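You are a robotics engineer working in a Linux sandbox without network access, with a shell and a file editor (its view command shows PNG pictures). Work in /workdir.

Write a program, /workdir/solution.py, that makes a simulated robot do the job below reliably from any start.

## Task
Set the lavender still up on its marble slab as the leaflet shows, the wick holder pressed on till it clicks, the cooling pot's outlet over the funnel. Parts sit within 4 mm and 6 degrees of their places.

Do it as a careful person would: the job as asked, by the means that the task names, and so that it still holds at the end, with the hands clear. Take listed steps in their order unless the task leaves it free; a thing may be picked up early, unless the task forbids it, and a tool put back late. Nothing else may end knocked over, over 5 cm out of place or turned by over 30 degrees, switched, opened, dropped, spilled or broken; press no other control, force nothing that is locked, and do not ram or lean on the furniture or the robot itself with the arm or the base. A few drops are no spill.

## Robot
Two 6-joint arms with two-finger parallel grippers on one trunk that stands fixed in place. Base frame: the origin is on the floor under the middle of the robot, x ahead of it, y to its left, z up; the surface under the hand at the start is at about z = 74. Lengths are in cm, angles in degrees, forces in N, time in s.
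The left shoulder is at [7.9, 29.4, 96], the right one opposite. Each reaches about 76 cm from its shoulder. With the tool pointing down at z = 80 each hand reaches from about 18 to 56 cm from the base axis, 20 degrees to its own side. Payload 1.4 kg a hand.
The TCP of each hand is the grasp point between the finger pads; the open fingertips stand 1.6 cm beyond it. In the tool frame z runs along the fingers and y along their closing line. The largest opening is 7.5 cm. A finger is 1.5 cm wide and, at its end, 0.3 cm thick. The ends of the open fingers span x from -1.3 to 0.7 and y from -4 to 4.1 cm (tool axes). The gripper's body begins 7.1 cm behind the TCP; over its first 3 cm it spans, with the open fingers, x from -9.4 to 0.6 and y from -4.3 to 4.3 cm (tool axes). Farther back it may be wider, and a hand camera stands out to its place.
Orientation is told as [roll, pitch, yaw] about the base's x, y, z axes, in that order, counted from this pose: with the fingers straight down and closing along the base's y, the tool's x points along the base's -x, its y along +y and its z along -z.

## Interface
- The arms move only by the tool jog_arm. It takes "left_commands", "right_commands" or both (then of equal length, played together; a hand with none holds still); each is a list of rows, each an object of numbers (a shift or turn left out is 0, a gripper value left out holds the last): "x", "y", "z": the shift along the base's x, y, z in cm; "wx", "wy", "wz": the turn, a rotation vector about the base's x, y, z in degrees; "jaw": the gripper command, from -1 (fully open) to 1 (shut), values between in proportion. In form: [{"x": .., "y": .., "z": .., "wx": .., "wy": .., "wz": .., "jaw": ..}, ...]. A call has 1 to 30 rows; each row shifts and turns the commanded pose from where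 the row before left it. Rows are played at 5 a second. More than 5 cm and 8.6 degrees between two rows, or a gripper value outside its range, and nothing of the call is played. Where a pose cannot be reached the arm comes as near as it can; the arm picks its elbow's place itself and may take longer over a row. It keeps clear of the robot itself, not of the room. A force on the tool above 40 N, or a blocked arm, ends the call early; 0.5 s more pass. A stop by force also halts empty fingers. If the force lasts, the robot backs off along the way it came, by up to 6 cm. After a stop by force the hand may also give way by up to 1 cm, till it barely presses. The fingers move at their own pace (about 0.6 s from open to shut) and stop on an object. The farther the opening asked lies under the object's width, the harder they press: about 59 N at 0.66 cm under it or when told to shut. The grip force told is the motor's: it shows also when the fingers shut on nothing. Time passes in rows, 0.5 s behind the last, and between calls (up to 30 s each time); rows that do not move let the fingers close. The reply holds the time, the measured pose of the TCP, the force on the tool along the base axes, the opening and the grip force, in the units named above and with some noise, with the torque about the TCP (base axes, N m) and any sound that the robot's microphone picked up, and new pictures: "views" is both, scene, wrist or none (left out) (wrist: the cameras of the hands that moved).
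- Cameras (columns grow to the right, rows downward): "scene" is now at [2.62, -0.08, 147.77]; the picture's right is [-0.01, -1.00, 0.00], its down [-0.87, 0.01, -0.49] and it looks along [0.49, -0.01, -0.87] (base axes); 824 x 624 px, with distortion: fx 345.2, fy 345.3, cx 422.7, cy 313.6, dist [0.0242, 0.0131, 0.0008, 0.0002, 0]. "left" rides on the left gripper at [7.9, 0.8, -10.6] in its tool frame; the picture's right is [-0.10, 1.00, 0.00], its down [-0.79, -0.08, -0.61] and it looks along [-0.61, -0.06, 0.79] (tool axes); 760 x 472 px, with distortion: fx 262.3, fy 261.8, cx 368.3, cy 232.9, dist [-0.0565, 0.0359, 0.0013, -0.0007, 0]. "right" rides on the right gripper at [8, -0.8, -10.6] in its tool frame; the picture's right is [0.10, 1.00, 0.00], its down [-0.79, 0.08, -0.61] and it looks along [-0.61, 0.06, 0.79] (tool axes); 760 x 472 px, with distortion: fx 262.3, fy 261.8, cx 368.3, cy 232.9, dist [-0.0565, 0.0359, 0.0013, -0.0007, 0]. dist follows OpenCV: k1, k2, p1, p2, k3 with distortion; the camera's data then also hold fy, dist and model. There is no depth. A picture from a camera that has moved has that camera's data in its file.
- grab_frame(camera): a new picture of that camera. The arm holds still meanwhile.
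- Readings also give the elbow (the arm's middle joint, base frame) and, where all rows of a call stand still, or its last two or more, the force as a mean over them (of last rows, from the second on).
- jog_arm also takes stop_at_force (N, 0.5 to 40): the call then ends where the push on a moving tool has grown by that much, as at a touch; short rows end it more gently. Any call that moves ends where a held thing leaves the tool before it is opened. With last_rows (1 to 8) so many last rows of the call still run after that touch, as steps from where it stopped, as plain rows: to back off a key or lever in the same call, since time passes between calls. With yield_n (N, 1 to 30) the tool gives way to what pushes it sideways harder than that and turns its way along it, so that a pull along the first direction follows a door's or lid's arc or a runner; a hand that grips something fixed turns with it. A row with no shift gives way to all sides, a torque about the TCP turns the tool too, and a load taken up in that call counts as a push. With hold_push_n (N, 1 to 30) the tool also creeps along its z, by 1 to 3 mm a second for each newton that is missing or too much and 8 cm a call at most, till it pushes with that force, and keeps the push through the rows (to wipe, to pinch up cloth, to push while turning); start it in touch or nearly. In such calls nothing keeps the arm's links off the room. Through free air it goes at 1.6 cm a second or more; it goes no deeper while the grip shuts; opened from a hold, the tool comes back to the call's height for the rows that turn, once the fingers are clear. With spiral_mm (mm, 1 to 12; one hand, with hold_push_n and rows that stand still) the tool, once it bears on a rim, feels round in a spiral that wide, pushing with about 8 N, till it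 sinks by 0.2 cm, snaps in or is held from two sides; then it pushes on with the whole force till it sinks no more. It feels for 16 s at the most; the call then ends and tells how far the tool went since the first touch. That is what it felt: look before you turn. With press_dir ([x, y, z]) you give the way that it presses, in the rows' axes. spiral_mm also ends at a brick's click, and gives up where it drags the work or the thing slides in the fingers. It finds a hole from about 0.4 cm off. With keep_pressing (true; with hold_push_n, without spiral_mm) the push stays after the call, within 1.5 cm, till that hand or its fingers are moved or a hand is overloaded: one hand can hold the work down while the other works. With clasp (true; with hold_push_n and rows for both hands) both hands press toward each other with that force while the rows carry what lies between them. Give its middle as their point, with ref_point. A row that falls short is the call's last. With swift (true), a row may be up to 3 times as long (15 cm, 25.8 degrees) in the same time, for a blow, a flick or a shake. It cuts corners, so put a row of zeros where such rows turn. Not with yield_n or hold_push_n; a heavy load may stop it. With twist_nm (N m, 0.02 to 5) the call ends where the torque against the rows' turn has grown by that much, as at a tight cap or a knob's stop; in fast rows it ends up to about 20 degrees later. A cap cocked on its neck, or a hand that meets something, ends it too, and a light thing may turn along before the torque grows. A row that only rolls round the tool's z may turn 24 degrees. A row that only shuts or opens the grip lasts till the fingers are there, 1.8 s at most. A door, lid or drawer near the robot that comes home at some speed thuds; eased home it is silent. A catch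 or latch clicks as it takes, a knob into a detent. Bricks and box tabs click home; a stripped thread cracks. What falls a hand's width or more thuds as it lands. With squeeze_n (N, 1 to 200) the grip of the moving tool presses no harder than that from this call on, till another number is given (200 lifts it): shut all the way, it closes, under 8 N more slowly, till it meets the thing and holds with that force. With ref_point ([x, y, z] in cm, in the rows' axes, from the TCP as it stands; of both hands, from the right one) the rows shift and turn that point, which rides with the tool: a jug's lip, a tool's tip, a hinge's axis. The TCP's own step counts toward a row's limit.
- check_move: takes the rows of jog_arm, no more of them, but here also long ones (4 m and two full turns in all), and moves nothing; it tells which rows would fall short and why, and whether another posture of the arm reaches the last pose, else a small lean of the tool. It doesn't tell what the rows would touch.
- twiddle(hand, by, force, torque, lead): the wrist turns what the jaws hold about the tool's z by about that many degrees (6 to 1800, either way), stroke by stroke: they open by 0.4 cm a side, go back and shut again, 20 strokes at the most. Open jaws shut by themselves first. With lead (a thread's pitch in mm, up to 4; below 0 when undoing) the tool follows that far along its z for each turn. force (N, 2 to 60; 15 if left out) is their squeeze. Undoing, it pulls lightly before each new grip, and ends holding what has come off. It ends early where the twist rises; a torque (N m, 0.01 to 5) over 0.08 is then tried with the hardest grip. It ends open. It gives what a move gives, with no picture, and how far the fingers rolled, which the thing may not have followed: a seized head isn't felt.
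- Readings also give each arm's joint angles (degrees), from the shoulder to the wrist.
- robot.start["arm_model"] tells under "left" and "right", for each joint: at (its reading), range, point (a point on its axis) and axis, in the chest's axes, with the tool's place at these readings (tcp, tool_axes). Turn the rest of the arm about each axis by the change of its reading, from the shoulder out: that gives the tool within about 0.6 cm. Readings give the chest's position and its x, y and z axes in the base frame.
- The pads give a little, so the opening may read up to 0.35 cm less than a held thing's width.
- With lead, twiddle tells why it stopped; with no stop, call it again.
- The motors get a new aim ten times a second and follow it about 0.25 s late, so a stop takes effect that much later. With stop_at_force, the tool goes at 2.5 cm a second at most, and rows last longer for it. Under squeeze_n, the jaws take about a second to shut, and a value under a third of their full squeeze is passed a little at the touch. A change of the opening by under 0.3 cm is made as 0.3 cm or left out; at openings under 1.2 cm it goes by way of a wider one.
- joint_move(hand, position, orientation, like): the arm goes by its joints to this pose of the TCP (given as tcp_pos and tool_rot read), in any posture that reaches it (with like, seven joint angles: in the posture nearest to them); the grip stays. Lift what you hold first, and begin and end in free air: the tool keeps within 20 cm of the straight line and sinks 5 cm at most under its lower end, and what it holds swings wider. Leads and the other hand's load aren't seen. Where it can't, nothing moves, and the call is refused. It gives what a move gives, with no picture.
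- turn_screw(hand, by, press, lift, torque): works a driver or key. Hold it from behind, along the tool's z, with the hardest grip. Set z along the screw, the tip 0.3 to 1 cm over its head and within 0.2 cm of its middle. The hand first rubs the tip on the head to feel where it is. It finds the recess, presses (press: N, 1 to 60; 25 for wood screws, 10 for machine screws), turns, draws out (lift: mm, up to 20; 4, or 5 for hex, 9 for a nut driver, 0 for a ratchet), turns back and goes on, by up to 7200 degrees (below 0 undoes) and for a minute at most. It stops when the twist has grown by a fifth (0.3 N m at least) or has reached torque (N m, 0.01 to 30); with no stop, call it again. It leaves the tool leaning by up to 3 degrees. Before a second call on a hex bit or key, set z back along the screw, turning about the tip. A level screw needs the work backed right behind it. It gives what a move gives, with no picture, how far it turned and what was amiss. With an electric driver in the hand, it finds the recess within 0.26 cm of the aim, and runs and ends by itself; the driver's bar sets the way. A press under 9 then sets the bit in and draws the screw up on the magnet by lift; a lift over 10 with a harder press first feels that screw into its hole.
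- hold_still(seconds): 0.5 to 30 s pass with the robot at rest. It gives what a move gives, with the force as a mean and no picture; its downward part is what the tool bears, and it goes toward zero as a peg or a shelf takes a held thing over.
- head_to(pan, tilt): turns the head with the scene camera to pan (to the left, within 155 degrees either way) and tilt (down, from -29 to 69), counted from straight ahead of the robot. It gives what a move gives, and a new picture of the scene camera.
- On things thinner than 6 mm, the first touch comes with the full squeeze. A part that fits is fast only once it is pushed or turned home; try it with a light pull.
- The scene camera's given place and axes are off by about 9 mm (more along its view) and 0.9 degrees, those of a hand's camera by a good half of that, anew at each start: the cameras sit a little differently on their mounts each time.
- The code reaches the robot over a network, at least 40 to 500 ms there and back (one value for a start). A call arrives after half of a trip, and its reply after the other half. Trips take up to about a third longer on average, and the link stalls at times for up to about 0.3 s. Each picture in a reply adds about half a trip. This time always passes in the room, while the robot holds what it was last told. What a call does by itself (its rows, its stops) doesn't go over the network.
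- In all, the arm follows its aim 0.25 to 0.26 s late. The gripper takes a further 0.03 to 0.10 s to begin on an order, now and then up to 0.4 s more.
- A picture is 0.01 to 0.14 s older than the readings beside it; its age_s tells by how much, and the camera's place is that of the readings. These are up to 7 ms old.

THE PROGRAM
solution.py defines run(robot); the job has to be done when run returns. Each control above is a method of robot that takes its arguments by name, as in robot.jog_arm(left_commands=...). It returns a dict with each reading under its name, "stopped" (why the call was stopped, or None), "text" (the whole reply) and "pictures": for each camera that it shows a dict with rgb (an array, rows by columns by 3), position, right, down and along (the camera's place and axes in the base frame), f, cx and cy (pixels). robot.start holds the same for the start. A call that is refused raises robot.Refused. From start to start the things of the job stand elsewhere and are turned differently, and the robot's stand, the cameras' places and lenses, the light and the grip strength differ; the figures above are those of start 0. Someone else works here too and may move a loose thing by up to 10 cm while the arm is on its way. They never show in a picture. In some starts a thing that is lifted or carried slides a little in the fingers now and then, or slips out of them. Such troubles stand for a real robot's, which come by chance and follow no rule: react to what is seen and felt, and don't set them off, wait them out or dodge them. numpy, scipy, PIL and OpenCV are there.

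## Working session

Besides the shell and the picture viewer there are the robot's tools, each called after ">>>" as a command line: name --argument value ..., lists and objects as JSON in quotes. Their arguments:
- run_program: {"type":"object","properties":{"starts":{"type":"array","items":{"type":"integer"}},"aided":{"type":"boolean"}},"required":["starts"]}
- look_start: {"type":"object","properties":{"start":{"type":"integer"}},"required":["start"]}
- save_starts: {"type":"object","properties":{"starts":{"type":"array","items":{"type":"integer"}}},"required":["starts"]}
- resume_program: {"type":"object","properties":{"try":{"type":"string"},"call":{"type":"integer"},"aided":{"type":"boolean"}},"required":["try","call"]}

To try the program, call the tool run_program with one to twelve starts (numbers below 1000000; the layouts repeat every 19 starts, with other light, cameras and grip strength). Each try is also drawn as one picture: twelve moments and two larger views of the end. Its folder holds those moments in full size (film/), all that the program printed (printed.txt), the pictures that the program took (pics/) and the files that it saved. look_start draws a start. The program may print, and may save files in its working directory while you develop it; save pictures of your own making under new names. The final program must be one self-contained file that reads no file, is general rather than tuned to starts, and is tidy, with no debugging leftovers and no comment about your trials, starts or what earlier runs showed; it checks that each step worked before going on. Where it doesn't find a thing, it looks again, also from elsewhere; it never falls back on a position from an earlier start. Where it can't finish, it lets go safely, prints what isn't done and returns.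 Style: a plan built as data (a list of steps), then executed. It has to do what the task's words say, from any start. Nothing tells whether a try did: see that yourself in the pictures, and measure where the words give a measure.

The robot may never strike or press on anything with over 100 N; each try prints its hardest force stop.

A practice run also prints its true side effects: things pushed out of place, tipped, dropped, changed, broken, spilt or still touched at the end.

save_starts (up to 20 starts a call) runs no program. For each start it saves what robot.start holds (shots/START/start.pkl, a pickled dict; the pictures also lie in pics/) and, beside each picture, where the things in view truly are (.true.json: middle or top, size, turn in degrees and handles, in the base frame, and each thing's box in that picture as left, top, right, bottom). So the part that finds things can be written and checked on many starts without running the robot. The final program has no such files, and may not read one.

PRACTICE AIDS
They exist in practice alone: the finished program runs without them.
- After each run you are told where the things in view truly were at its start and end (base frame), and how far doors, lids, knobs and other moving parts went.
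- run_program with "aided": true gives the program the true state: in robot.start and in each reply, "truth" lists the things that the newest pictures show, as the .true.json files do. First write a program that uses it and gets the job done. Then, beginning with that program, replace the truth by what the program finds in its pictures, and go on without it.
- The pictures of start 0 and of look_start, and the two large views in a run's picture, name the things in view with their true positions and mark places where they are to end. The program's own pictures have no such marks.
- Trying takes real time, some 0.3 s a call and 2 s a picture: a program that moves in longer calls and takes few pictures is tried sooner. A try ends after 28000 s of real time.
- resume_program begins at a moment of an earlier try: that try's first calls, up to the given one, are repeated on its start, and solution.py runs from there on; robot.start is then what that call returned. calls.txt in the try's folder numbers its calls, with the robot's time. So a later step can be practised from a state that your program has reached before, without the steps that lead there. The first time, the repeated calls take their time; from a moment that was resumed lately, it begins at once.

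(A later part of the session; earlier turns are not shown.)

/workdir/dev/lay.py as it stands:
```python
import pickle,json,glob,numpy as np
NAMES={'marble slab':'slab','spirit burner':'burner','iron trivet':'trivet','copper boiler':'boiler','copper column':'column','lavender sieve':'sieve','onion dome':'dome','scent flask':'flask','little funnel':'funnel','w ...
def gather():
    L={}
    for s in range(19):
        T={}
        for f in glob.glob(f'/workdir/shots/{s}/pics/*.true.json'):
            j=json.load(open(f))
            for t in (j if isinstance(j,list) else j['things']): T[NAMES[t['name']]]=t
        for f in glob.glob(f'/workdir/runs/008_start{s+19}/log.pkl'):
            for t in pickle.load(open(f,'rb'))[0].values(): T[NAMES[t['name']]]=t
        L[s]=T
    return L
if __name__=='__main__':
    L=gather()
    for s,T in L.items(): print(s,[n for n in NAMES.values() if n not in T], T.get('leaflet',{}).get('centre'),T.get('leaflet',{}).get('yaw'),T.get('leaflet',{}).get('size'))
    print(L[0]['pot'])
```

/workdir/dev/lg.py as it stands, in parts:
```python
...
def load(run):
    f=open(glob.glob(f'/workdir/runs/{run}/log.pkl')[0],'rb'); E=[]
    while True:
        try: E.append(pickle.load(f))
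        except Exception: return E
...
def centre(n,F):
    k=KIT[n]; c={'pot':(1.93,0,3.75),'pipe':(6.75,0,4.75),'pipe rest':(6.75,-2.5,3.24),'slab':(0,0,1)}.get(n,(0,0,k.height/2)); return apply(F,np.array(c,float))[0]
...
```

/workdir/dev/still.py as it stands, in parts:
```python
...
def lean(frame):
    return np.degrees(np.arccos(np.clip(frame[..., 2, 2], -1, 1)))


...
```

```bash
cd /workdir/dev && cat src/80_job.py
```

```text
# ------------------------------------------------------------------------------------ the job

# Tool poses from which the left hand surveys its side of the table: x, y, z, azimuth, pitch.
VANTAGES = [(38, 26, 101, -20, 10), (49, 40, 97, 35, 30), (43, 6, 99, -55, 35), (33, 22, 95, 25, -10)]
# The spaces that the arms keep out of as long as the slab or the leaflet has not been seen.
UNSEEN = {"slab": Part("table", [Block("table", (26, -60, TABLE), (90, 60, TABLE + 13))]),
          "leaflet": Part("table", [Block("table", (60, -45, TABLE), (90, 45, TABLE + 30))])}
# How far from the middle of its seat a part is lowered, try after try.
SEEKING = 0.22 * np.array([(0, 0, 0), (0, 0, 0), (-1, 0, 0), (1, 0, 0), (0, 1, 0), (0, -1, 0)])
SHOVED = spreads((1.0, 1.0, 0), 0)
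SETTLED = spreads(0.3, (5, 5, 2))
UPSET = spreads((0.7, 0.7, 0.25), (5, 5, 0))
PATIENCE = 8


class Job:
    """Works through the plan with both arms, one at a time."""

    def __init__(self, robot):
        self.robot, self.scene, self.random = robot, Scene(), np.random.default_rng(0)
        self.arms = {hand: Arm(robot, self.scene, hand) for hand in SIDES}
        self.done, self.doubtful, self.fallen, self.transfer = [], set(), {}, None

    # Moving about.

    def held(self, arm):
        return next((name for name in self.scene.things if self.scene.carriers[name] == arm.hand), None)

    def room(self, arm, opening):
        held = self.held(arm)
        load = apply(self.scene.frames[held], KIT[held].skin) if held else np.zeros((0, 3))
        things = self.scene.placed(held) + [(UNSEEN[name], np.eye(4)) for name in self.scene.missing if name in UNSEEN]
        return Room(self.scene, arm.hand, things, opening, load, self.arms[OTHER[arm.hand]].joints)

    def go(self, arm, posture, opening=None, look=False):
        """Takes an arm, with what it holds, to a posture along a free route."""
        if not self.held(arm):
            arm.catch_up()
        route = self.room(arm, max(arm.opening, opening or 0)).route(arm.joints, posture, self.random)
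        arm.travel(*route, opening=opening, look=look)

    def park(self, arm):
        if abs(arm.joints - PARKED[arm.hand]).max() > 4:
            self.go(arm, PARKED[arm.hand])

    # Looking.

    def is_gone(self, name, found):
        """Whether a thing that ought to be in plain view is not there."""
        return found.outline.share > 0.6 and found.quality < 0.15 and self.scene.presence(name, found) < 0.2

    def lose(self, name, touched=False):
        """Forgets where a part is. One that was touched may have fallen, and then been taken for standing or lying."""
        if name in self.fallen:
            self.fallen[name] = -0.5 if lean(self.scene.frame(name)) > 20 else 0.25
        elif touched:
            self.fallen[name] = -0.15
        for each in ("pipe", "pipe rest") if name in ("pipe", "pipe rest") else (name,):
            if each == name or not (self.scene.carriers[each] or each in self.built):
                self.scene.lose(each)

    @property
    def built(self):
        return {name for step in self.done for name in (step.part, step.onto)}

    def study(self, arm, name, mishap=None):
        """Learns from the picture that came with the arm's last move; returns the named part's fit."""
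        camera = arm.hand + " camera"
        fits = self.scene.see(self.scene.view(camera, arm.reply["pictures"][arm.hand]), camera, name, mishap)
        for other in fits.keys() - self.built - {name}:
            if self.is_gone(other, fits[other]):
                self.lose(other)
        return fits.get(name)

    def sight(self, arm, name, mishap=None, touched=False):
        """Studies the last picture, which has to show the named part unless that is hidden."""
        found = self.study(arm, name, mishap)
        if found and found.quality < 0.2:
            self.lose(name, touched)
            raise Trouble(f"the {name} is not where it should be")

    def watch(self, arm, tilt=2.5):
        """Studies the last picture for how the held part lies in the fingers."""
        name, step = self.held(arm), self.transfer.step
        if not self.grips(arm):
            raise Trouble(f"the {name} has slipped out")
        self.scene.doubt(name, self.scene.slip(name, 0.1, 0.035, 0.5, 0.3))
        self.study(arm, name, self.scene.slip(name, 0.5, (0.2, 0.1, 0.2), 9, tilt))
        if step.onto in self.scene.missing:
            raise Trouble(f"the {step.onto} has been moved")

    def search(self, camera, picture):
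        """Looks all over a picture for the missing parts."""
        scene, view = self.scene, self.scene.view(camera, picture)
        if scene.missing:
            known = {name: scene.frame(name) for name in scene.things}
            for name, frame in survey(view, scene.missing, known, self.fallen).items():
                scene.add(name, frame)
        return scene.see(view, camera)

    def search_from_head(self):
        for arm in self.arms.values():
            self.park(arm)
        picture = self.robot.head_to(pan=0, tilt=57)["pictures"]["scene"]
        if "head" not in self.scene.frames:
            self.scene.put("head", View(picture).eye, spreads((0.7, 0.7, 0.9), 0.7))
        return self.search("head", picture)

    def tour(self, arm):
        """Takes a hand to each of its free vantages, and yields the pictures that it takes there."""
        side = SIDES[arm.hand]
        self.park(self.arms[OTHER[arm.hand]])
        for x, y, z, azimuth, pitch in VANTAGES:
            with suppress(Trouble):
                posture = arm.posture(pose((x, y * side, z), aim(float(azimuth * side), float(pitch))))
                if self.room(arm, WIDEST).gaps(posture[None])[1].min() > TRAVEL_GAP:
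                    self.go(arm, posture, WIDEST, look=True)
                    yield arm.reply["pictures"][arm.hand]

    def find(self, needed):
        """Looks for the missing parts with the head, and then for the needed ones with the hands."""
        def lacking():
            return needed & {*self.scene.missing, *(name for name, plain in self.scene.unsure.items() if plain < 0.12)}

        if set(self.scene.missing) - {"leaflet"}:
            self.search_from_head()
        self.fallen = dict.fromkeys(needed.intersection(self.scene.missing), -0.15) | self.fallen
        for arm in self.arms.values():
            pictures = self.tour(arm)
            while lacking() and (picture := next(pictures, None)):
                self.search(arm.hand + " camera", picture)
        for name in needed.intersection(self.scene.missing):
            raise Trouble(f"the {name} is nowhere to be seen")

    def get_to_know(self):
        """Finds the parts, and the errors of each arm from how the table looks to its camera."""
        for arm in self.arms.values():
            self.scene.see_fingers(arm.hand, self.robot.start["pictures"][arm.hand])
        self.search_from_head()
        for arm in self.arms.values():
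            for picture in self.tour(arm):
                self.scene.see_fingers(arm.hand, picture)
                self.search(arm.hand + " camera", picture)

    # Taking and giving.

    def grips(self, arm):
        return arm.opening > self.transfer.grip.width / 2.5

    def pick(self, arm):
        """Lines the open hand up with the part by sight, grips it and lifts it."""
        transfer, scene = self.transfer, self.scene
        name, grip = transfer.step.part, transfer.grip
        part, planned = KIT[name], scene.frame(name)

        def tool(lift):
            return raised(scene.frame(name) @ transfer.tool, lift)

        self.park(self.arms[OTHER[arm.hand]])
        self.go(arm, arm.posture(tool(transfer.rise)), grip.opening, look=True)
        scene.doubt(name, SHOVED)
        self.sight(arm, name)
        cramped = np.isinf(self.room(arm, grip.opening).awkwardness(tool(0)[None], (0, 1.5, transfer.rise), care=0.1))
        if cramped.any() or norm(apply(scene.frame(name), part.skin) - apply(planned, part.skin)).max() > 1.2:
            raise Trouble(f"the {name} stands elsewhere than it seemed")
        arm.glide(tool(transfer.rise - 1), tool(0.7), look=True)
        self.sight(arm, name, SHOVED)
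        arm.glide(tool(0), stride=0.5)
        arm.trim(tool(0), PAD, np.array([1, 1.2, 0.8, 3, 3, 3]), 0.17, tries=3)
        arm.set_opening(0, squeeze_n=grip.squeeze)
        if not (self.grips(arm) and -0.5 < arm.opening - grip.width < 0.35):
            self.lose(name, touched=True)
            raise Trouble(f"the fingers did not close on the {name} as they should")
        scene.hand_over(name, arm.hand)
        scene.unsure.pop(name, None)
        self.fallen.pop(name, None)
        self.doubtful.discard(name)
        scene.doubt(name, scene.slip(name, 0, (0.1, 0.2, 0.1), 0.8, 0.8))
        arm.bear(part.weight, apply(scene.frames[name], part.middle)[0], doubt=0.25)
        arm.glide(raised(arm.tool, 1.2), raised(arm.tool, transfer.rise), look=True)
        self.watch(arm, tilt=6)

    def carry(self, arm):
        """Takes the held part to above its seat; if it has shifted in the fingers on the way, plans anew."""
        step = self.transfer.step
        for _ in range(3):
            landing = Landing(arm, self.transfer)
            if np.isinf(landing.cost):
                raise Trouble(f"the {step.part} hangs so that it can't be put in its place")
            planned = landing.tool(0)
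            self.go(arm, arm.posture(landing.tool(step.approach)), look=True)
            self.watch(arm)
            if norm(motion_between(planned, landing.tool(0)) * (1, 1, 1, 15, 15, 15)) < 1.3:
                break
        return landing

    def lower(self, arm, landing, aside):
        """Lines the held part up just above its seat and lowers it; tells whether it went in."""
        step = landing.step
        arm.glide(landing.tool(step.approach - 0.7), landing.tool(step.depth + 0.6), look=True)
        arm.bear(arm.load, arm.load_point)
        self.watch(arm)
        landing.poise(aside)
        landing.sink()
        arm.look()
        self.watch(arm)
        return self.press(arm, landing) if step.clicks else landing.height < step.entered

    def press(self, arm, landing):
        """Presses the held part down, ever harder, till it clicks; then takes the push back."""
        resting, home, load = arm.joints, raised(arm.tool, -landing.height), arm.load
        with suppress(Trouble):
            for force in (8, 13, 17, 21, 25, 29, 33, 37):
                if not arm.clicked:
                    arm.push(resting, force, self.scene.frames[landing.name][:3, 3])
        arm.bear(load)
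        arm.follow(np.array([arm.posture(home) if arm.clicked else resting] * 2))
        return arm.clicked

    def place(self, arm):
        """Puts the held part into its seat, lets it go and looks at it.

        Where it doesn't go in, what it is to stand on may sit askew; then that step is done over.
        """
        landing = self.carry(arm)
        onto = landing.step.onto
        below = next((step for step in self.done if step.part == onto), None)
        for aside in SEEKING:
            if self.lower(arm, landing, aside):
                self.release(arm)
                return self.sight(arm, landing.name, SETTLED, touched=True)
            arm.glide(raised(arm.tool, landing.step.approach - 0.7 - landing.height), look=True)
            found = self.study(arm, onto, UPSET) if below else None
            if found and self.is_gone(onto, found):
                self.lose(onto, touched=True)
            if below and not self.is_done(below):
                break
        if below:
            self.done.remove(below)
            self.doubtful.add(onto)
        raise Trouble(f"the {landing.name} does not go into its seat")

    def release(self, arm):
        """Lets the held part rest in its seat, opens and draws the hand up."""
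        scene, step = self.scene, self.transfer.step
        scene.hand_over(step.part, None)
        goal = seat(scene, step)
        off = abs(scene.frame(step.part) - goal)[:3, 3]
        scene.doubt(step.part, spreads(off + (0.1, 0.1, 0.15), (2, 2, 0.5 * bool(KIT[step.part].period))))
        yaw, play = heading((goal if step.also else scene.frame(step.part))[:3, 0]), 0.15 if step.onto else 5
        scene.tie(step.part, step.onto, standing(goal[:3, 3], yaw),
                  spreads((play, play, 0.05), (0.5, 0.5, 0.7 if step.also else 10)))
        if arm.load > 0.5:
            arm.push(arm.joints, 0, arm.load_point)
        arm.bear(0)
        arm.set_opening(self.transfer.grip.opening)
        arm.glide(raised(arm.tool, self.transfer.rise), look=True)

    # Mishaps.

    def withdraw(self, arm):
        """Opens an empty hand, or one that can't help letting go, and lifts it as far as it easily goes."""
        if self.held(arm):
            self.lose(self.held(arm), touched=True)
        arm.bear(0)
        arm.set_opening(max(arm.opening, self.transfer.grip.opening))
        lifts = [raised(arm.tool, lift) for lift in (11, 8, 5, 3, 1.5)]
        for tool in islice((tool for tool in lifts if joint_room(self.scene.posture(arm.hand, tool)) > 2), 1):
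            arm.glide(tool)

    def set_down(self, arm):
        """Puts the held part on a free place, from where it can be gripped anew."""
        stops = islice(stopovers(self.scene, self.held(arm), self.random), 30)
        landings = [Landing(arm, replace(self.transfer, step=stop)) for stop in stops]
        if not landings:
            raise Trouble(f"there is no room for the {self.held(arm)}")
        self.transfer = min(landings, key=lambda landing: landing.cost).transfer
        arm.glide(raised(arm.tool, 1.5))
        self.place(arm)

    def recover(self):
        """Leaves the working hand empty and in free air."""
        arm = self.arms[self.transfer.hand]
        if not (self.held(arm) and self.grips(arm)):
            self.withdraw(arm)
        elif self.transfer.step.clicks and arm.clicked:
            self.release(arm)
        else:
            self.set_down(arm)
        self.transfer = None

    def leave(self):
        """Puts down what is still held, if need be just where it is, and takes the hands away."""
        with suppress(Trouble):
            if self.transfer:
                self.recover()
        for arm in self.arms.values():
            with suppress(Trouble):
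                if self.held(arm):
                    gap = apply(self.scene.frame(self.held(arm)), KIT[self.held(arm)].skin)[:, 2].min() - TABLE
                    with suppress(Trouble):
                        arm.jog([{"z": -gap / 20}] * 20, stop_at_force=15)
                    arm.catch_up()
                    self.withdraw(arm)
                self.park(arm)

    # The plan.

    def is_done(self, step):
        """Whether a part has clicked home or, for the others, sits upright in the middle of its seat."""
        if step.clicks:
            return any(arm.clicked for arm in self.arms.values())
        if {step.part, step.onto} - set(self.scene.things) or self.scene.carriers[step.part] or step.part in self.doubtful:
            return False
        frame, goal, part = self.scene.frame(step.part), seat(self.scene, step), KIT[step.part]
        turn = wrapped(heading(frame[:3, 0]) - heading(goal[:3, 0]), part.period or 1)
        off = apply(frame, part.feet) - apply(goal, part.feet)
        return norm(off[:, :2]).max() < 0.38 and abs(off[:, 2]).max() < 0.35 and max(lean(frame), abs(turn)) < 4.5

    def attempt(self, step):
        """Takes the part of a step to its seat or a stopover, from wherever it is by now."""
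        if self.transfer:
            self.recover()
        if not self.is_done(step):
            self.find({step.part, step.onto})
            self.transfer = next_transfer(self.scene, step, self.random)
            self.pick(self.arms[self.transfer.hand])
            self.place(self.arms[self.transfer.hand])
            self.transfer = None
        if self.is_done(step):
            self.done.append(step)
            for arm in self.arms.values():
                arm.clicked = False

    def carry_out(self, plan):
        """Does the steps in their order, and goes on to the next only when one is seen to be done."""
        attempts = Counter()
        while len(self.done) < len(plan):
            step = next(step for step in plan if step not in self.done)
            attempts[step] += 1
            if attempts[step] > PATIENCE:
                raise Trouble(f"the {step.part} does not get to its place")
            try:
                self.attempt(step)
            except Trouble as trouble:
                print(f"Trouble with the {step.part}: {trouble}.")

    def inspect(self):
        """Takes a last look at the whole still, and strikes off the steps whose parts are gone."""
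        fits = self.search_from_head()
        self.done = [step for step in self.done if not (step.part in fits and self.is_gone(step.part, fits[step.part]))]


def run(robot):
    job = Job(robot)
    try:
        job.get_to_know()
        job.carry_out(PLAN)
        job.inspect()
    except (Trouble, robot.Refused, np.linalg.LinAlgError) as trouble:
        print(f"Stopped: {trouble}.")
        job.leave()
    undone = [f"{step.part} onto {step.onto}" for step in PLAN if step not in job.done]
    print("Not done: " + ", ".join(undone) + "." if undone else "The still is set up.")
```

```bash
cd /workdir/dev && cat exp5.py exp4.py logger.py build.sh; cat fake.py; ls; ls ../runs
```

```text
from exp4 import *
from still import *
def tell(arm,tag):
    r=arm.reply; m=motion_between(arm.linkage.tool(arm.joints),arm.linkage.tool(arm.command))
    print(tag,'tool',arm.linkage.tool(arm.joints)[:3,3],'F',r[arm.hand+'_ft_force'],'err',norm(m[:3]).round(1),np.degrees(norm(m[3:])).round(1),r.get('heard'),(r['stopped'] or '')[:60],r['time'])
def see(arm):
    r=arm.robot.grab_frame(camera=arm.hand); T={NAMES[t['name']]:t for t in r['truth'] if t['name'] in NAMES}; print('   ',*[(n,T[n]['centre'],T[n]['tilt']) for n in('wick holder','burner','slab') if n in T])
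def command(arm,q,F,point):
    L=arm.linkage; p=apply(L.tool(q),point)[0]; tq=np.degrees(L.jacobian(q,p)[:3]).T@F/100; M=L.weight_moments(q)
    return q+SAG_PER_MOMENT*M+tq/STIFFNESS+np.sign(tq)*np.minimum(1,abs(tq)/.2)*(arm.lag+LAG_PER_MOMENT*abs(M-tq))
def run(robot):
    M=open('/workdir/dev/mode').read().split(); job,arm=restore(robot,M[0],int(M[1])); sc=job.scene; point=sc.frames['wick holder'][:3,3]; q=arm.joints; tell(arm,'start'); see(arm)
    out=unit((arm.tool[:3,3]-arm.linkage.base)*LEVEL)
    if M[2]=='ramp':
        try: arm.play(np.array([command(arm,q,f*(-UP+float(M[3])*out),point) for f in np.linspace(6,30,17)]))
        except Trouble: pass
        tell(arm,'ramp'); print(arm.reply['text'][:400]); see(arm)
    if M[2]=='steps':
        for f in(8,13,17,21,25,29,33):
            try: arm.play(np.linspace(arm.command,command(arm,q,f*(-UP+float(M[3])*out),point),4)[1:])
            except Trouble: pass
            tell(arm,f); see(arm)
            if arm.clicked or arm.reply['stopped']: break
    if M[2]=='hold':
        for f in(12,20,28,28):
            arm.read(robot.jog_arm(**{arm.hand+'_commands':[{'z':0.}]*10},hold_push_n=f,press_dir=list(map(float,unit(-UP+float(M[3])*out))),keep_pressing=True)); tell(arm,f); print([l for l in arm.reply['text'].split('\n') if not l.startswith(('left_','right_','chest','head','time'))]); see(arm)
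            if arm.clicked or arm.reply['stopped']: break
import pickle, numpy as np, still as S
from lay import NAMES
np.set_printoptions(precision=2,suppress=True,linewidth=200)
def load(run):
    f=open(f'/workdir/runs/{run}/log.pkl','rb'); E=[]
    while True:
        try: E.append(pickle.load(f))
        except Exception: return E
def restore(robot,run,n):
    E=load(run); job=S.Job(robot); sc=pickle.loads([e for e in E if e[0]=='see' and e[1]<=n][-1][5]); job.scene=sc
    job.transfer=[e for e in E if e[0]=='plan' and e[1]<=n][-1][3]
    for h,a in job.arms.items():
        a.scene=sc; d=[e[3] for e in E if e[0]=='follow' and e[1]<=n and e[3]['h']==h][-1]
        a.short=np.zeros(6); a.command,a.sense,a.lag,a.load=d['cmd'],d['sense'],d['lag'],d['load']; a.read(robot.start)
    return job,job.arms[job.transfer.hand]
def tell(arm,tag):
    arm.look(); T={NAMES[t['name']]:t for t in arm.reply['truth'] if t['name'] in NAMES}
    print(tag,'tool',arm.linkage.tool(arm.joints)[:3,3],'w',arm.opening,*[(n,T[n]['centre'],T[n]['yaw'],T[n]['tilt']) for n in('funnel','flask') if n in T])
MODE=open('/workdir/dev/mode').read().split()
def run(robot):
    C={224.0:('020_start2',86),214.9:('020_start5',89),229.6:('020_start5',99),255.0:('020_start3',75),327.9:('020_start1',137),342.7:('020_start1',146),206.8:('020_start2',77)}; k=min(C,key=lambda t:abs(t-robot.start['time'])); print(C[k],robot.start['time'])
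    job,arm=restore(robot,*C[k]); tell(arm,'start'); sc=job.scene
    if MODE[2]=='open':
        arm.set_opening(4.2); tell(arm,'ajar'); arm.set_opening(5.6); tell(arm,'open')
        arm.glide(S.raised(arm.tool,4)); tell(arm,'up')
    if MODE[2]=='push':
        q=arm.joints
        for f in(1,2,3,4,6,8,11):
            arm.push(q,f,sc.frames['funnel'][:3,3]); tell(arm,f'push {f}')
        arm.push(arm.joints,0,arm.load_point); tell(arm,'ease'); arm.set_opening(5.6); tell(arm,'open')
    if MODE[2]=='loose':
        arm.glide(S.raised(arm.tool,0.7)); tell(arm,'lifted')
        for f in(60,22,12,7,4,2,1):
            arm.jog([{'jaw':1.0},{},{},{}],squeeze_n=f); tell(arm,f'squeeze {f} {arm.reply[arm.hand+"_grasp_force"]}')
        arm.glide(S.raised(arm.tool,-1.7),stride=.5); tell(arm,'down')
        arm.glide(S.raised(arm.tool,2)); tell(arm,'up')
"""dev wrapper: runs still.run and logs"""
import sys,os,time,pickle,copy,traceback,cv2,numpy as np
import still as S
from lay import NAMES
CAP=520
def run(robot):
    t0=time.time(); f=open('log.pkl','wb'); st={'truth':{}, 'n':0,'step':'','pic':None}
    def put(*e): pickle.dump(e,f); f.flush()
    def truth(r):
        T={NAMES[t['name']]:t for t in r.get('truth',None) or [] if t['name'] in NAMES}; st['truth']=T; return T
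    class Spy:
        Refused=robot.Refused; start=robot.start
        def __getattr__(s,name):
            def call(**k):
                if st['n']>CAP: raise RuntimeError('call cap')
                r=getattr(robot,name)(**k); st['n']+=1; st['time']=r.get('time')
                put('call',st['n'],st['step'],name,k,{a:b for a,b in r.items() if a not in('pictures','truth')},truth(r) if r.get('pictures') else None,time.time()-t0,sys._getframe(1).f_code.co_name,stack()); return r
            return call
    def stack(): return '/'.join(x.name for x in traceback.extract_stack() if x.filename.endswith('still.py') and x.name not in('run','jog','follow','play'))
    view,see,nt=S.Scene.view,S.Scene.see,S.next_transfer
    def view2(s,camera,picture): st['pic']=picture; return view(s,camera,picture)
    def see2(s,v,camera,main=None,mishap=None):
        before=pickle.dumps(s); fits=see(s,v,camera,main,mishap); doubts={main:mishap} if main else None; p=dict(st['pic']); p['rgb']=cv2.imencode('.png',p['rgb'])[1]
        put('see',st['n'],st['step'],camera,p,before,doubts,{n:(x.quality,x.surprise,x.outline.share) for n,x in fits.items()},{n:s.frame(n) for n in list(s.frames)+list(S.SIDES)},st['truth'],stack()); return fits
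    def nt2(scene,step,*a,**k):
        st['step']=step.part; t=nt(scene,step,*a,**k); put('plan',st['n'],step.part,t); return t
    S.Scene.view,S.Scene.see,S.next_transfer=view2,see2,nt2
    fo=S.Arm.follow
    def fo2(a,postures,**k):
        q0,l0,lag=a.joints,a.load,a.lag; fo(a,postures,**k); put('follow',st['n'],st['step'],dict(h=a.hand,q0=q0,goal=postures[-1],q=a.joints,cmd=a.command,sense=a.sense,load0=l0,load=a.load,give=a.give(a.joints),lag=lag,stack=stack()))
    S.Arm.follow=fo2
    def pr(*a): put('print',st['n'],st['step'],' '.join(map(str,a))); print(f'[{st["n"]}]',*a)
    S.print=pr
    try: S.run(Spy())
    except Exception: print(traceback.format_exc())
    print('calls',st['n'],'sim',st.get('time'),'real',round(time.time()-t0))
#!/bin/bash
cd /workdir/dev; cat src/*.py > still.py
"""offline stand-in: friction model, mocked vision"""
from feas import *
import feas, time, traceback
PIC={k:{a:b for a,b in p.items()} for k,p in pickle.load(open('../shots/0/start.pkl','rb'))['pictures'].items()}
class Fake:
    class Refused(Exception): pass
    def __init__(s,seed):
        s.rng=r=np.random.default_rng(seed); s.W=frames(L[seed%19]); st=pickle.load(open(f'../shots/{seed%19}/start.pkl','rb'))
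        s.q={h:np.delete(st[h+'_joint angles'],2) for h in SIDES}; s.cmd={h:LINKAGES[h].tool(s.q[h]) for h in SIDES}; s.off={h:np.clip(r.normal(0,1.8,6),-4,4) for h in SIDES}
        s.mount={h:nudged(MOUNTS[h],r.normal(0,[.3]*3+[.003]*3)) for h in SIDES}; s.w={h:7.5 for h in SIDES}; s.held={h:None for h in SIDES}; s.t=0; s.pics=0; s.calls=0; s.low=(9,''); s.notes=[]; s.drops=list(r.choice([p.part for p in PLAN],int(os.environ.get('DROPS',0)),replace=False))
        s.head=View(PIC['scene']).eye; s.true_head=nudged(s.head,r.normal(0,[.5]*3+[.008]*3)); s.start=s.reply(SIDES)
    def tool(s,h): return LINKAGES[h].tool(s.q[h]+s.off[h])
    def reply(s,cams=()):
        s.calls+=1; s.t+=.7; R={'stopped':None,'text':'','time':s.t,'pictures':{}}
        for h in SIDES:
            T=LINKAGES[h].tool(s.q[h]); R[h+'_tcp_pos']=T[:3,3].round(2); R[h+'_tool_rot']=Rotation.from_matrix(T[:3,:3]@POINTING_DOWN).as_euler('xyz',degrees=True).round(1); R[h+'_gripper_width']=s.w[h]
            if s.held[h]: s.W[s.held[h][0]]=s.tool(h)@s.held[h][1]
        for c in cams: s.pics+=1; R['pictures'][c]=dict(PIC[c],true=(s.true_head if c=='scene' else s.tool(c)@s.mount[c],dict(s.W),None if c=='scene' else s.tool(c)))
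        return R
    def head_to(s,pan,tilt): return s.reply(['scene'])
    def hold_still(s,seconds): return s.reply()
    def joint_move(s,hand,position,orientation,like):
        s.cmd[hand]=pose(position,Rotation.from_euler('xyz',orientation,degrees=True).as_matrix()@POINTING_DOWN); return s.reply()
    def jog_arm(s,left_commands=None,right_commands=None,views=None,hold_push_n=None,**k):
        h='left' if left_commands else 'right'; rows=left_commands or right_commands; assert 1<=len(rows)<=30; lk=LINKAGES[h]; M=lk.weight_moments(s.q[h]); jit=s.rng.normal(0,JITTER); path=[]
        for r in rows:
            m=np.array([r.get(a,0) for a in ROW_KEYS]); assert norm(m[:3])<=5 and norm(m[3:])<=8.6; s.cmd[h]=nudged(s.cmd[h],m*np.repeat([1,np.pi/180],3)); c=lk.solve(s.cmd[h]); M=lk.weight_moments(c); c=c-SAG_PER_MOMENT*M; band=FRICTION_LAG+LAG_PER_MOMENT*abs(M)+jit; s.t+=.2
            if s.held[h] and np.isfinite(c).all(): c=c-KIT[s.held[h][0]].weight*np.degrees(lk.jacobian(c,apply(s.tool(h)@s.held[h][1],KIT[s.held[h][0]].middle)[0])[2])/100/STIFFNESS
            assert np.isfinite(c).all()
            s.q[h]=np.clip(s.q[h],c-band,c+band); path.append(s.q[h]+s.off[h])
            if 'jaw' in r: s.jaw(h,(1-r['jaw'])*3.75)
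            if s.held[h] and s.held[h][0] in s.drops and (s.tool(h)@s.held[h][1])[2,3]>s.W[s.held[h][0]][2,3]+3:
                n=s.held[h][0]; s.drops.remove(n); s.held[h]=None; s.w[h]=0; s.cmd={a:LINKAGES[a].tool(s.q[a]) for a in SIDES}
                if KIT[n].topples:
                    for _ in range(50):
                        F=standing(np.r_[s.W[n][:2,3]+s.rng.normal(0,1.5,2),74],s.rng.uniform(0,360))@KIT[n].resting(KIT[n].topples)
                        if all(KIT[m].distance(local(G,apply(F,KIT[n].skin))).min()>0 for m,G in s.W.items() if m!=n): s.W[n]=F; break
                R=s.reply(); R['stopped']='left the tool'; return R
        hd=s.held[h]; sc=S.Scene(); room=Room(sc,h,[(KIT[n],F) for n,F in s.W.items() if not(hd and n==hd[0])],s.w[h],other_posture=s.q[OTHER[h]]); g=room.gaps(np.array(path))[1]
        if g.min()<s.low[0]: s.low=(round(g.min(),2),np.unravel_index(g.argmin(),g.shape)[1].item(),s.now)
        if hold_push_n and hd: s.q[h]=lk.solve(raised(s.tool(h),s.W['burner'][2,3]+2.4-(s.tool(h)@hd[1])[2,3]))-s.off[h]; R=s.reply([h] if views else ()); R['text']='sound: a click'; return R
        return s.reply([h] if views else ())
    def jaw(s,h,w):
        T=s.tool(h); s.t+=.5
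        if w<.1 and not s.held[h]:
            for n,F in s.W.items():
                for g in KIT[n].grips:
                    p=local(F,apply(T,PAD+[0,-g.beside,0]))[0]
                    if norm(p[:2])<.6 and abs(p[2]-g.tips-1.1)<.9:
                        rel=np.linalg.inv(T)@F; rel[1,3]-=local(T,apply(F,np.array([0,0,p[2]])))[0,1]+g.beside; s.held[h]=(n,rel); s.w[h]=g.width-.1; return
        if s.held[h]:
            if w<s.w[h]: return
            n=s.held[h][0]; F=T@s.held[h][1]; s.held[h]=None; z=74; e=None
            for st in PLAN+[PIPE_AT_REST]:
                a=apply(s.W[st.onto],np.array(st.seat))[0]
                if st.part==n and norm(a-F[:3,3])<1.5: z=a[2]; e=F[:3,3]-a
            if e is None or norm(e[:2])>.2 or abs(e[2])>.3: s.notes.append(f'{n}:{e if e is None else e.round(2)}')
            s.W[n]=standing((*F[:2,3],z),heading(F[:3,0]))
        s.w[h]=w
    now=''
class MockView(View):
    def __init__(s,p):
        s.true=p.get('true'); s.rgb=p['rgb']; s.dist=np.array(p['dist'],float); s.focal=np.array([p['f'],p['fy']]); s.centre=np.array([p['cx'],p['cy']])
        s.eye=pose(p['position'],Rotation.from_matrix(np.array([p['right'],p['down'],p['along']]).T).as_matrix()); s.tones=np.ones((472,760,1),np.float32); s.free=np.pad(np.ones(np.subtract(s.rgb.shape[:2],6),np.uint8),3)
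def mock_fit(view,part,expected,spread,others=()):
    eye,W,tool=view.true; F=tool if part is Fingers else W[next(n for n in KIT if KIT[n] is part)]; F=view.eye@np.linalg.inv(eye)@F
    if part is not Fingers and not part.period: F=F@standing((0,0,0),heading(local(F,expected[:3,1][None]+F[:3,3])[0])-90)
    o=Outline(view,part,expected,others)
    if not o.enough: return None
    J=o.drawn(expected)[2]; info=(J.T*o.weights*.5)@J; K=np.linalg.inv(spread+np.diag(np.repeat([.02,.002],3)**2)); z=motion_between(expected,F)
    d=np.linalg.solve(info+K,info@z+J.T@(np.sqrt(o.weights*.5)*np.random.normal(0,.7,len(J)))); su=d@K@d
    return Fit(nudged(expected,d),info,K@d,.55 if su<40 else .1,su,o)
def mock_survey(view,names,known,fallen=()):
    eye,W,_=view.true; out={}
    for n in names:
        F=W[n]; m=apply(F,KIT[n].mark); p=view.pixels(apply(view.eye@np.linalg.inv(eye),m)); out[n]=pose(view.meeting(p,m[0,2])[0]-m[0])@F
    return out
def mock_push(a,posture,force,point): a.bear(-force,point); a.clicked|=force>10
S.Arm.push=mock_push
S.View=MockView; S.fit=mock_fit; S.survey=mock_survey; S.turned_right=lambda v,n,f:(f,.3); S.Scene.presence=lambda s,n,f:f.quality
def one(seed):
    R=Fake(seed); t0=time.time(); out=[]; nt=S.next_transfer
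    def spy(scene,step,*a,**k):
        R.now=step.part; t=nt(scene,step,*a,**k); out.append(f'{step.part[:2]}{"" if t.step==step else "*"}{t.hand[0]}{np.degrees(np.arccos(-t.tool[2,2])):.0f}'+(f'({t.cost:.0f})' if t.cost>3.5 else '')); return t
    S.next_transfer=spy; S.print=lambda *a:out.append('['+' '.join(map(str,a))+']')
    try: S.run(R)
    except Exception: out.append(traceback.format_exc())
    S.next_transfer=nt
    return f'{seed} '+' '.join(out)+f' | sim {R.t:.0f} calls {R.calls} pics {R.pics} cpu {time.time()-t0:.0f} low {R.low} {R.notes}'
if __name__=='__main__':
    with Pool(2) as p:
        for r in p.imap(one,[int(a) for a in sys.argv[1:]]): print(r,flush=True)
__pycache__
acc.py
build.sh
bund.py
cal1.pkl
cmd.pkl
dp.pkl
eh.pkl
exp1.py
exp2.py
exp3.py
exp4.py
exp5.py
ey.pkl
ey2.pkl
fake.py
feas.py
fing.py
fol.pkl
fr.py
heads.py
held.py
kb.py
kb2.pkl
kb2.py
kin0.py
kit0.txt
kit1.txt
kit2.txt
kit3.txt
kit4.txt
kit5.txt
kit6.txt
kit7.txt
kit8.txt
kit9.txt
kitfit.py
kp.py
lay.py
leaf.pkl
leaf2.pkl
lens.py
lg.py
lib0.py
lib1.py
logger.py
mask_0_left.npy
mask_0_right.npy
mask_10_left.npy
mask_10_right.npy
mask_3_left.npy
mask_3_right.npy
miss.py
mk5.py
mk9.py
mode
ov.py
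side.py
sideplan.pkl
sideplan.py
src
src_v1
src_v2
src_v3
src_v4
stiff.py
still.py
sv.py
sz.py
t.py
t10.py
t11.py
t12.py
t13.py
t14.pkl
t14.py
t15.py
t16.py
t17.py
t18.py
t19.py
t2.py
t20.py
t21.py
t22.py
t23.py
t24.py
t25.py
t26.py
t27.py
t28.py
t29.py
t3.py
t30.py
t31.py
t32.py
t33.py
t34.py
t35.py
t36.py
t37.py
t38.py
t39.py
t4.py
t40.py
t5.py
t6.py
t7.py
t8.py
t9.py
top.py
v1.py
v5.pkl
v9.pkl
vis0.py
002_start1
003_start0
004_start4
005_start0
006_start0
006_start10
006_start3
007_start0
007_start10
007_start3
008_start19
008_start20
008_start21
008_start22
008_start23
008_start24
008_start25
008_start26
008_start27
008_start28
009_start0
009_start19
009_start20
009_start3
010_start0
010_start1
010_start3
010_start4
011_start1
012_start0
012_start1
012_start3
012_start4
013_start0
013_start1
013_start3
013_start5
014_start0
014_start3
014_start5
015_start0
015_start1
015_start10
015_start11
015_start2
015_start3
015_start4
015_start5
015_start6
015_start7
015_start8
015_start9
016_start12
016_start13
016_start14
016_start15
016_start16
016_start17
016_start18
017_start12
017_start2
018_start12
018_start2
018_start7
019_start10
019_start2
019_start3
019_start5
020_start1
020_start2
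020_start3
020_start5
021_start2
022_start2
023_start2
024_start5
025_start3
026_start1
027_start40
027_start42
027_start44
027_start48
028_start44
```

```bash
cd /workdir/dev && export OMP_NUM_THREADS=1 OPENBLAS_NUM_THREADS=1; cat t31.py t35.py lg.py t38.py t39.py; cat ../runs/028_start44/printed.txt
```

```text
from lg import *
np.set_printoptions(precision=2,suppress=True,linewidth=220)
def trace(run,lo,hi):
    E=load(run); W=world_yaw(E); W=np.eye(3); R=np.eye(3); calls={e[1]:e for e in E if e[0]=='call'}
    for e in E:
        if not lo<=e[1]<=hi: continue
        if e[0]=='plan': t=e[3]; print(f'PLAN {e[2]} onto {t.step.onto} {t.hand} cost {t.cost:.1f} pitch {np.degrees(np.arccos(-t.tool[2,2])):.0f}')
        if e[0]=='print': print('PRINT',e[3])
        if e[0]=='follow' and 'place' in e[3]['stack']:
            d=e[3]; L=LINKAGES[d['h']]; R=about(UP,L.side*d['q'][0]); tip=lambda q:apply(L.tool(q),PAD+(0,0,1.5))[0]
            print(f"{e[1]} {d['stack'].split('place/')[-1].replace('lower/','')[:14]:14} joints {''.join(str(j) for j in range(6) if abs(d['goal']-d['q0'])[j]>.04):6} want",R@(tip(d['goal'])-tip(d['q0'])),'got',R@(tip(d['q'])-tip(d['q0'])),'res',(d['q']-d['goal'])[1:4],'w',calls[e[1]][5][d['h']+'_gripper_width'])
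        if e[0]=='see' and 'place' in e[10]:
            _,n,step,cam,p,before,doubts,Q,F,T,stack=e; a=step; b=next(s.onto for s in PLAN if s.part==a)
            if a in T and b in T and a in F and b in F:
                tr=np.array(T[a]['centre'])-T[b]['centre']; es=centre(a,F[a])-centre(b,F[b]); print(f'    see q {Q.get(a,(0,))[0]:.2f} {Q.get(b,(0,))[0]:.2f} true',R@tr,'est',R@es,f"tilt {T[a].get('tilt')}/{lean(F[a]):.1f} base {T[b].get('tilt')}/{lean(F[b]):.1f}")
if __name__=='__main__': trace(sys.argv[1],int(sys.argv[2]),int(sys.argv[3]))
from lg import *
for run in sys.argv[1:]:
    E=load(run); print(run)
    for e in E:
        if e[0]=='call' and '/press' in e[9]:
            _,n,step,name,k,r,T,rt,_,stack=e; h=k.get('hand') or ('left' if 'left_commands' in k else 'right'); rows=k.get(h+'_commands',[])
            print(n,h[0],stack.split('press')[-1],len(rows),'cmd',np.sum([[x.get(a,0) for a in ROW_KEYS] for x in rows],0),np.array(r[h+'_tcp_pos']),'F',np.round(r[h+'_ft_force']),r.get('heard'),(r['stopped'] or '')[:90])
from kitfit import *
import glob
def load(run):
    f=open(glob.glob(f'/workdir/runs/{run}/log.pkl')[0],'rb'); E=[]
    while True:
        try: E.append(pickle.load(f))
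        except Exception: return E
def pic(e):
    p=dict(e[4]); p['rgb']=cv2.imdecode(p['rgb'],1); return p
def centre(n,F):
    k=KIT[n]; c={'pot':(1.93,0,3.75),'pipe':(6.75,0,4.75),'pipe rest':(6.75,-2.5,3.24),'slab':(0,0,1)}.get(n,(0,0,k.height/2)); return apply(F,np.array(c,float))[0]
def world_yaw(E):
    """yaw of the belief's frame against the true one, from the parts at the first pick"""
    T={}
    for e in E:
        if e[0]=='see':
            T={**e[9],**T}; F=e[8]
            if e[2]=='wick holder': break
    N=[n for n in T if n in F and n not in('leaflet','burner','wick holder')]
    if len(N)<3: return np.eye(3)
    A=np.array([centre(n,F[n])[:2]@[1,1j] for n in N]); B=np.array([np.array(T[n]['centre'][:2])@[1,1j] for n in N])
    for _ in range(2):
        r=np.vdot(A-A.mean(),B-B.mean()); r/=abs(r); k=abs((A-A.mean())*r-B+B.mean())<1.5; A,B=(A[k],B[k]) if k.sum()>2 else (A,B)
    return about(UP,np.degrees(np.angle(r)))
def show(E,lo=0,hi=9999,calls=True):
    W=world_yaw(E)
    for e in E:
        if not lo<=e[1]<=hi: continue
        if e[0]=='call' and calls:
            _,n,step,name,k,r,T,rt,_,stack=e; h=k.get('hand') or ('left' if 'left_commands' in k else 'right'); rows=k.get(h+'_commands',[])
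            extra=[l for l in r['text'].split('\n') if not re.match(r'(time|left_|right_|chest|head pan|picture|left joints|right joints|stops so far)',l)]
            print(f'{n} t{r["time"]:.0f} r{rt:.0f} {stack.split("/",1)[-1]} {len(rows)}r',{a:b for a,b in k.items() if a in('hold_push_n','squeeze_n')} or '',np.array(r[h+'_tcp_pos']),'F',np.round(r[h+'_ft_force']),'w',r[h+'_gripper_width'],' '.join(extra)[:300])
        if e[0]=='see':
            _,n,step,cam,p,before,doubts,Q,F,T,stack=e; o=f'   see{n} '+' '.join(f'{a[:3]}{q*100:.0f}'+(f'/{s:.0f}' if s>6 else '') for a,(q,s,sh) in Q.items() if sh>.3 or a==step)
            st=next((s for s in PLAN if s.part==step),None)
            if st and step in T and step in F:
                ref=st.onto if st.onto in T and 'place' in stack else 'slab'
                if ref in T:
                    tr=np.array(T[step]['centre'])-T[ref]['centre']; es=W@(centre(step,F[step])-centre(ref,F[ref])); o+=f' | true-{ref[:3]} {tr} err {es-tr} tilt {T[step].get("tilt")}/{lean(F[step]):.1f}'
            print(o)
        if e[0]=='follow' and calls and e[3]['load']!=e[3]['load0']: print(f"   load {e[3]['load']:.2f}")
        if e[0]=='plan': t=e[3]; print(f'PLAN {e[2]} onto {t.step.onto} {t.hand} cost {t.cost:.1f} pitch {np.degrees(np.arccos(-t.tool[2,2])):.0f}')
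        if e[0]=='print': print('PRINT',e[3])
if __name__=='__main__':
    show(load(sys.argv[1]),*[int(a) for a in sys.argv[2:]])
from lg import *
run,part=sys.argv[1:3]; E=load(run); last=None
for e in E:
    if e[0]=='plan': t=e[3]; print(e[1],'PLAN',e[2],t.step.onto,t.hand,round(float(180-lean(t.tool))),t.grip.beside)
    if e[0]=='print': print(e[1],e[3])
    if e[0]=='see' and e[1]>=int(sys.argv[3]):
        _,n,step,cam,p,before,doubts,Q,F,T,stack=e
        if part in T and part in F and 'slab' in F:
            sy=T['slab']['yaw'] if 'slab' in T else sy
            print(n,stack.split('/')[-3:-1],f"true {wrapped(T[part]['yaw']-sy):.0f} est {wrapped(heading(F[part][:3,0])-heading(F['slab'][:3,0])):.1f} q {Q.get(part,(0,))[0]:.2f} tilt {T[part]['tilt']}",T[part]['centre'])
from lg import *
for run in sys.argv[1:]:
    E=load(run); o={}
    for e in E:
        if e[0]=='plan': t=e[3]
        if e[0]=='see' and e[2] in('pot','trivet','pipe'):
            _,n,a,cam,p,before,doubts,Q,F,T,stack=e
            if a in T and a in F and ('pick' in stack or 'place' in stack):
                hy=heading(F[t.hand][:3,1]); k=stack.split('/')[-2]
                if k=='sight' and 'pick' in stack: ref=T[a]['yaw']-hy; e0=T[a]['yaw']-heading(F[a][:3,0]); o[a]=o.get(a,'')+' |'; continue
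                o[a]=o.get(a,'')+f" {wrapped(T[a]['yaw']-hy-ref,90):.0f}/{wrapped(T[a]['yaw']-heading(F[a][:3,0])-e0,90):.0f}"
    for a in o: print(run,a,o[a][:170])
start tool [54.06 -6.99 80.55] F [-2.3, 2.7, 5.5] err 2.5 1.9 None  158.3
    ('wick holder', [54.5, -6.7, 79.4], 1) ('burner', [54.5, -6.7, 77.0], 0) ('slab', [46.1, -2.7, 75.0], 0)
ramp tool [53.73 -6.7  79.73] F [-1.2, -0.4, 0.8] err 0.0 0.0 snap stopped in row 19 (left hand): the arm was blocked; the comm 163.3
time: 163.3
left_tcp_pos: [53.73, -6.7, 79.73]
left_tool_rot: [-1.9, -43.6, -33.2]
left_ft_force: [-1.2, -0.4, 0.8]
left_wrist_torque: [-0.02, -0.03, 0.04]
left_gripper_width: 1.98
left_grasp_force: 57.6
left_joint angles: [37.7, 56.1, 0.0, 72.3, 7.9, 91.2, 3.2]
left_elbow: [24.9, 15.4, 110.72]
right_tcp_pos: [25.2, -48.31, 100.71]
right_tool_rot: [-0.2, -1.8, -40.0]
right_ft_force: [-0.1, 1.1, -0
    ('wick holder', [54.4, -6.6, 78.8], 1) ('burner', [54.4, -6.6, 77.0], 1) ('slab', [46.1, -2.7, 75.0], 0)
```

```bash
cd /workdir/dev && export OMP_NUM_THREADS=1 OPENBLAS_NUM_THREADS=1; cat > t41.py <<'E'
from lg import *
for run in sys.argv[1:]:
    E=load(run); prev=None
    for i,e in enumerate(E):
        if e[0]=='plan': t=e[3]
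        if e[0]=='see': prev=e
        if e[0]=='call' and '/press' in e[9] and prev is not None:
            _,n,step,cam,p,before,doubts,Q,F,T,stack=prev; a,b='wick holder','burner'
            if a in T and b in T:
                tr=np.array(T[a]['centre'])-T[b]['centre']; es=centre(a,F[a])-centre(b,F[b])
                k=[x for x in E if x[0]=='call' and '/press' in x[9] and e[1]<=x[1]<e[1]+9]
                print(run,n,'pitch',round(float(180-lean(t.tool))),'true',tr.round(2),'est',es.round(2),'h',round(F[a][2,3]-F[b][2,3]-2.4,2),'tilt',T[a]['tilt'],[(x[5].get('heard'),round(x[5][t.hand+'_ft_force'][2])) for x in k])
            prev=None
E
python t41.py 01[2-9]_* 020_* 027_* 2>&1 | tail -30; cd ../runs; cd ../dev; python t41.py $(cd ../runs; ls -d 01[7-9]_* 020_* 027_*) 2>&1 | tail -30
```

```text
01[2-9]_* 47 pitch 35 true [0.  0.  2.4] est [ 0.01 -0.03  2.38] h 0.63 tilt 1 [(None, 10), (None, 14), (None, 17), (None, 19), ('snap', 20), (None, -3)]
027_* 56 pitch 15 true [0.  0.  2.4] est [ 0.04 -0.02  2.4 ] h 0.65 tilt 1 [(None, 10), (None, 14), (None, 16), (None, 20), (None, 23), ('snap', 25), (None, -4)]
Traceback (most recent call last):
  File "/workdir/dev/t41.py", line 3, in <module>
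    E=load(run); prev=None
  File "/workdir/dev/lg.py", line 4, in load
    f=open(glob.glob(f'/workdir/runs/{run}/log.pkl')[0],'rb'); E=[]
           ~~~~~~~~~~~~~~~~~~~~~~~~~~~~~~~~~~~~~~~~~^^^
IndexError: list index out of range
```

```bash
cd /workdir/dev && export OMP_NUM_THREADS=1 OPENBLAS_NUM_THREADS=1; python t41.py $(cd ../runs; ls -d 01[2-9]_*/log.pkl 020_*/log.pkl 027_*/log.pkl | cut -d/ -f1) 2>&1 | tail -40
```

```text
012_start0 40 pitch 15 true [0.  0.  2.4] est [-0.01 -0.04  2.37] h 0.62 tilt 0 [(None, 10), ('snap', 14), (None, 0)]
012_start1 46 pitch 25 true [0.  0.  2.5] est [ 0.02 -0.    2.47] h 0.72 tilt 1 [(None, 11), (None, 15), (None, 21), ('snap', 4), (None, 2)]
012_start3 39 pitch 15 true [0.  0.  2.3] est [-0.05  0.08  2.37] h 0.62 tilt 1 [(None, 12), (None, 16), ('snap', 4), (None, 9)]
012_start4 40 pitch 15 true [ 0.  -0.1  2.4] est [ 0.03 -0.01  2.35] h 0.6 tilt 1 [(None, 11), ('snap', 16), (None, -4)]
013_start0 53 pitch 15 true [0.  0.  2.3] est [ 0.01 -0.02  2.33] h 0.58 tilt 0 [(None, 10), (None, 13), ('snap', 15), (None, -2)]
013_start1 51 pitch 25 true [0.  0.  2.4] est [0.01 0.   2.58] h 0.83 tilt 3 [(None, 7), (None, 12), (None, 15), (None, 18), (None, 22), ('snap', 4), (None, 0)]
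013_start3 53 pitch 15 true [0.  0.  2.4] est [-0.01 -0.03  2.34] h 0.59 tilt 2 [(None, 10), (None, 14), (None, 16), (None, 18), ('snap', 20), (None, -2)]
013_start5 80 pitch 25 true [0.  0.  2.2] est [-0.01 -0.1   2.26] h 0.51 tilt 2 [(None, 13), (None, 14), (None, 17), (None, 19), ('snap', 22), (None, -4)]
019_start10 53 pitch 42 true [ 0.6 -0.6  2.6] est [ 0.41 -0.45  2.65] h 0.9 tilt 1 [(None, 12), (None, 15), (None, 2), (None, 2)]
019_start10 64 pitch 42 true [0.  0.  2.3] est [-0.09  0.09  2.39] h 0.64 tilt 2 [(None, 10), ('snap', 15), (None, -1)]
019_start2 52 pitch 15 true [0.  0.1 2.4] est [ 0.   -0.02  2.35] h 0.6 tilt 0 [(None, 9), (None, 14), (None, 16), ('snap', 20), (None, -3)]
019_start3 51 pitch 15 true [0.  0.  2.4] est [ 0.03 -0.03  2.36] h 0.61 tilt 3 [(None, 10), (None, 14), (None, 16), (None, 19), ('snap', 21), (None, -2)]
019_start5 47 pitch 35 true [0.  0.  2.4] est [ 0.01 -0.03  2.38] h 0.63 tilt 1 [(None, 10), (None, 14), (None, 17), (None, 19), ('snap', 20), (None, -3)]
027_start40 56 pitch 15 true [0.  0.  2.3] est [-0.02  0.01  2.35] h 0.6 tilt 0 [(None, 11), (None, 14), (None, 16), ('snap', 18), (None, -3)]
027_start42 56 pitch 15 true [0.  0.  2.4] est [ 0.04 -0.02  2.4 ] h 0.65 tilt 1 [(None, 10), (None, 14), (None, 16), (None, 20), (None, 23), ('snap', 25), (None, -4)]
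027_start44 73 pitch 42 true [0.  0.  2.4] est [ 0.1  -0.07  2.38] h 0.63 tilt 1 [(None, 8), (None, 4), (None, -1)]
027_start48 82 pitch 42 true [ 0.1 -0.2  2.5] est [-0.06  0.02  2.54] h 0.79 tilt 1 [(None, 10), (None, 12), (None, 2), (None, -3)]
```

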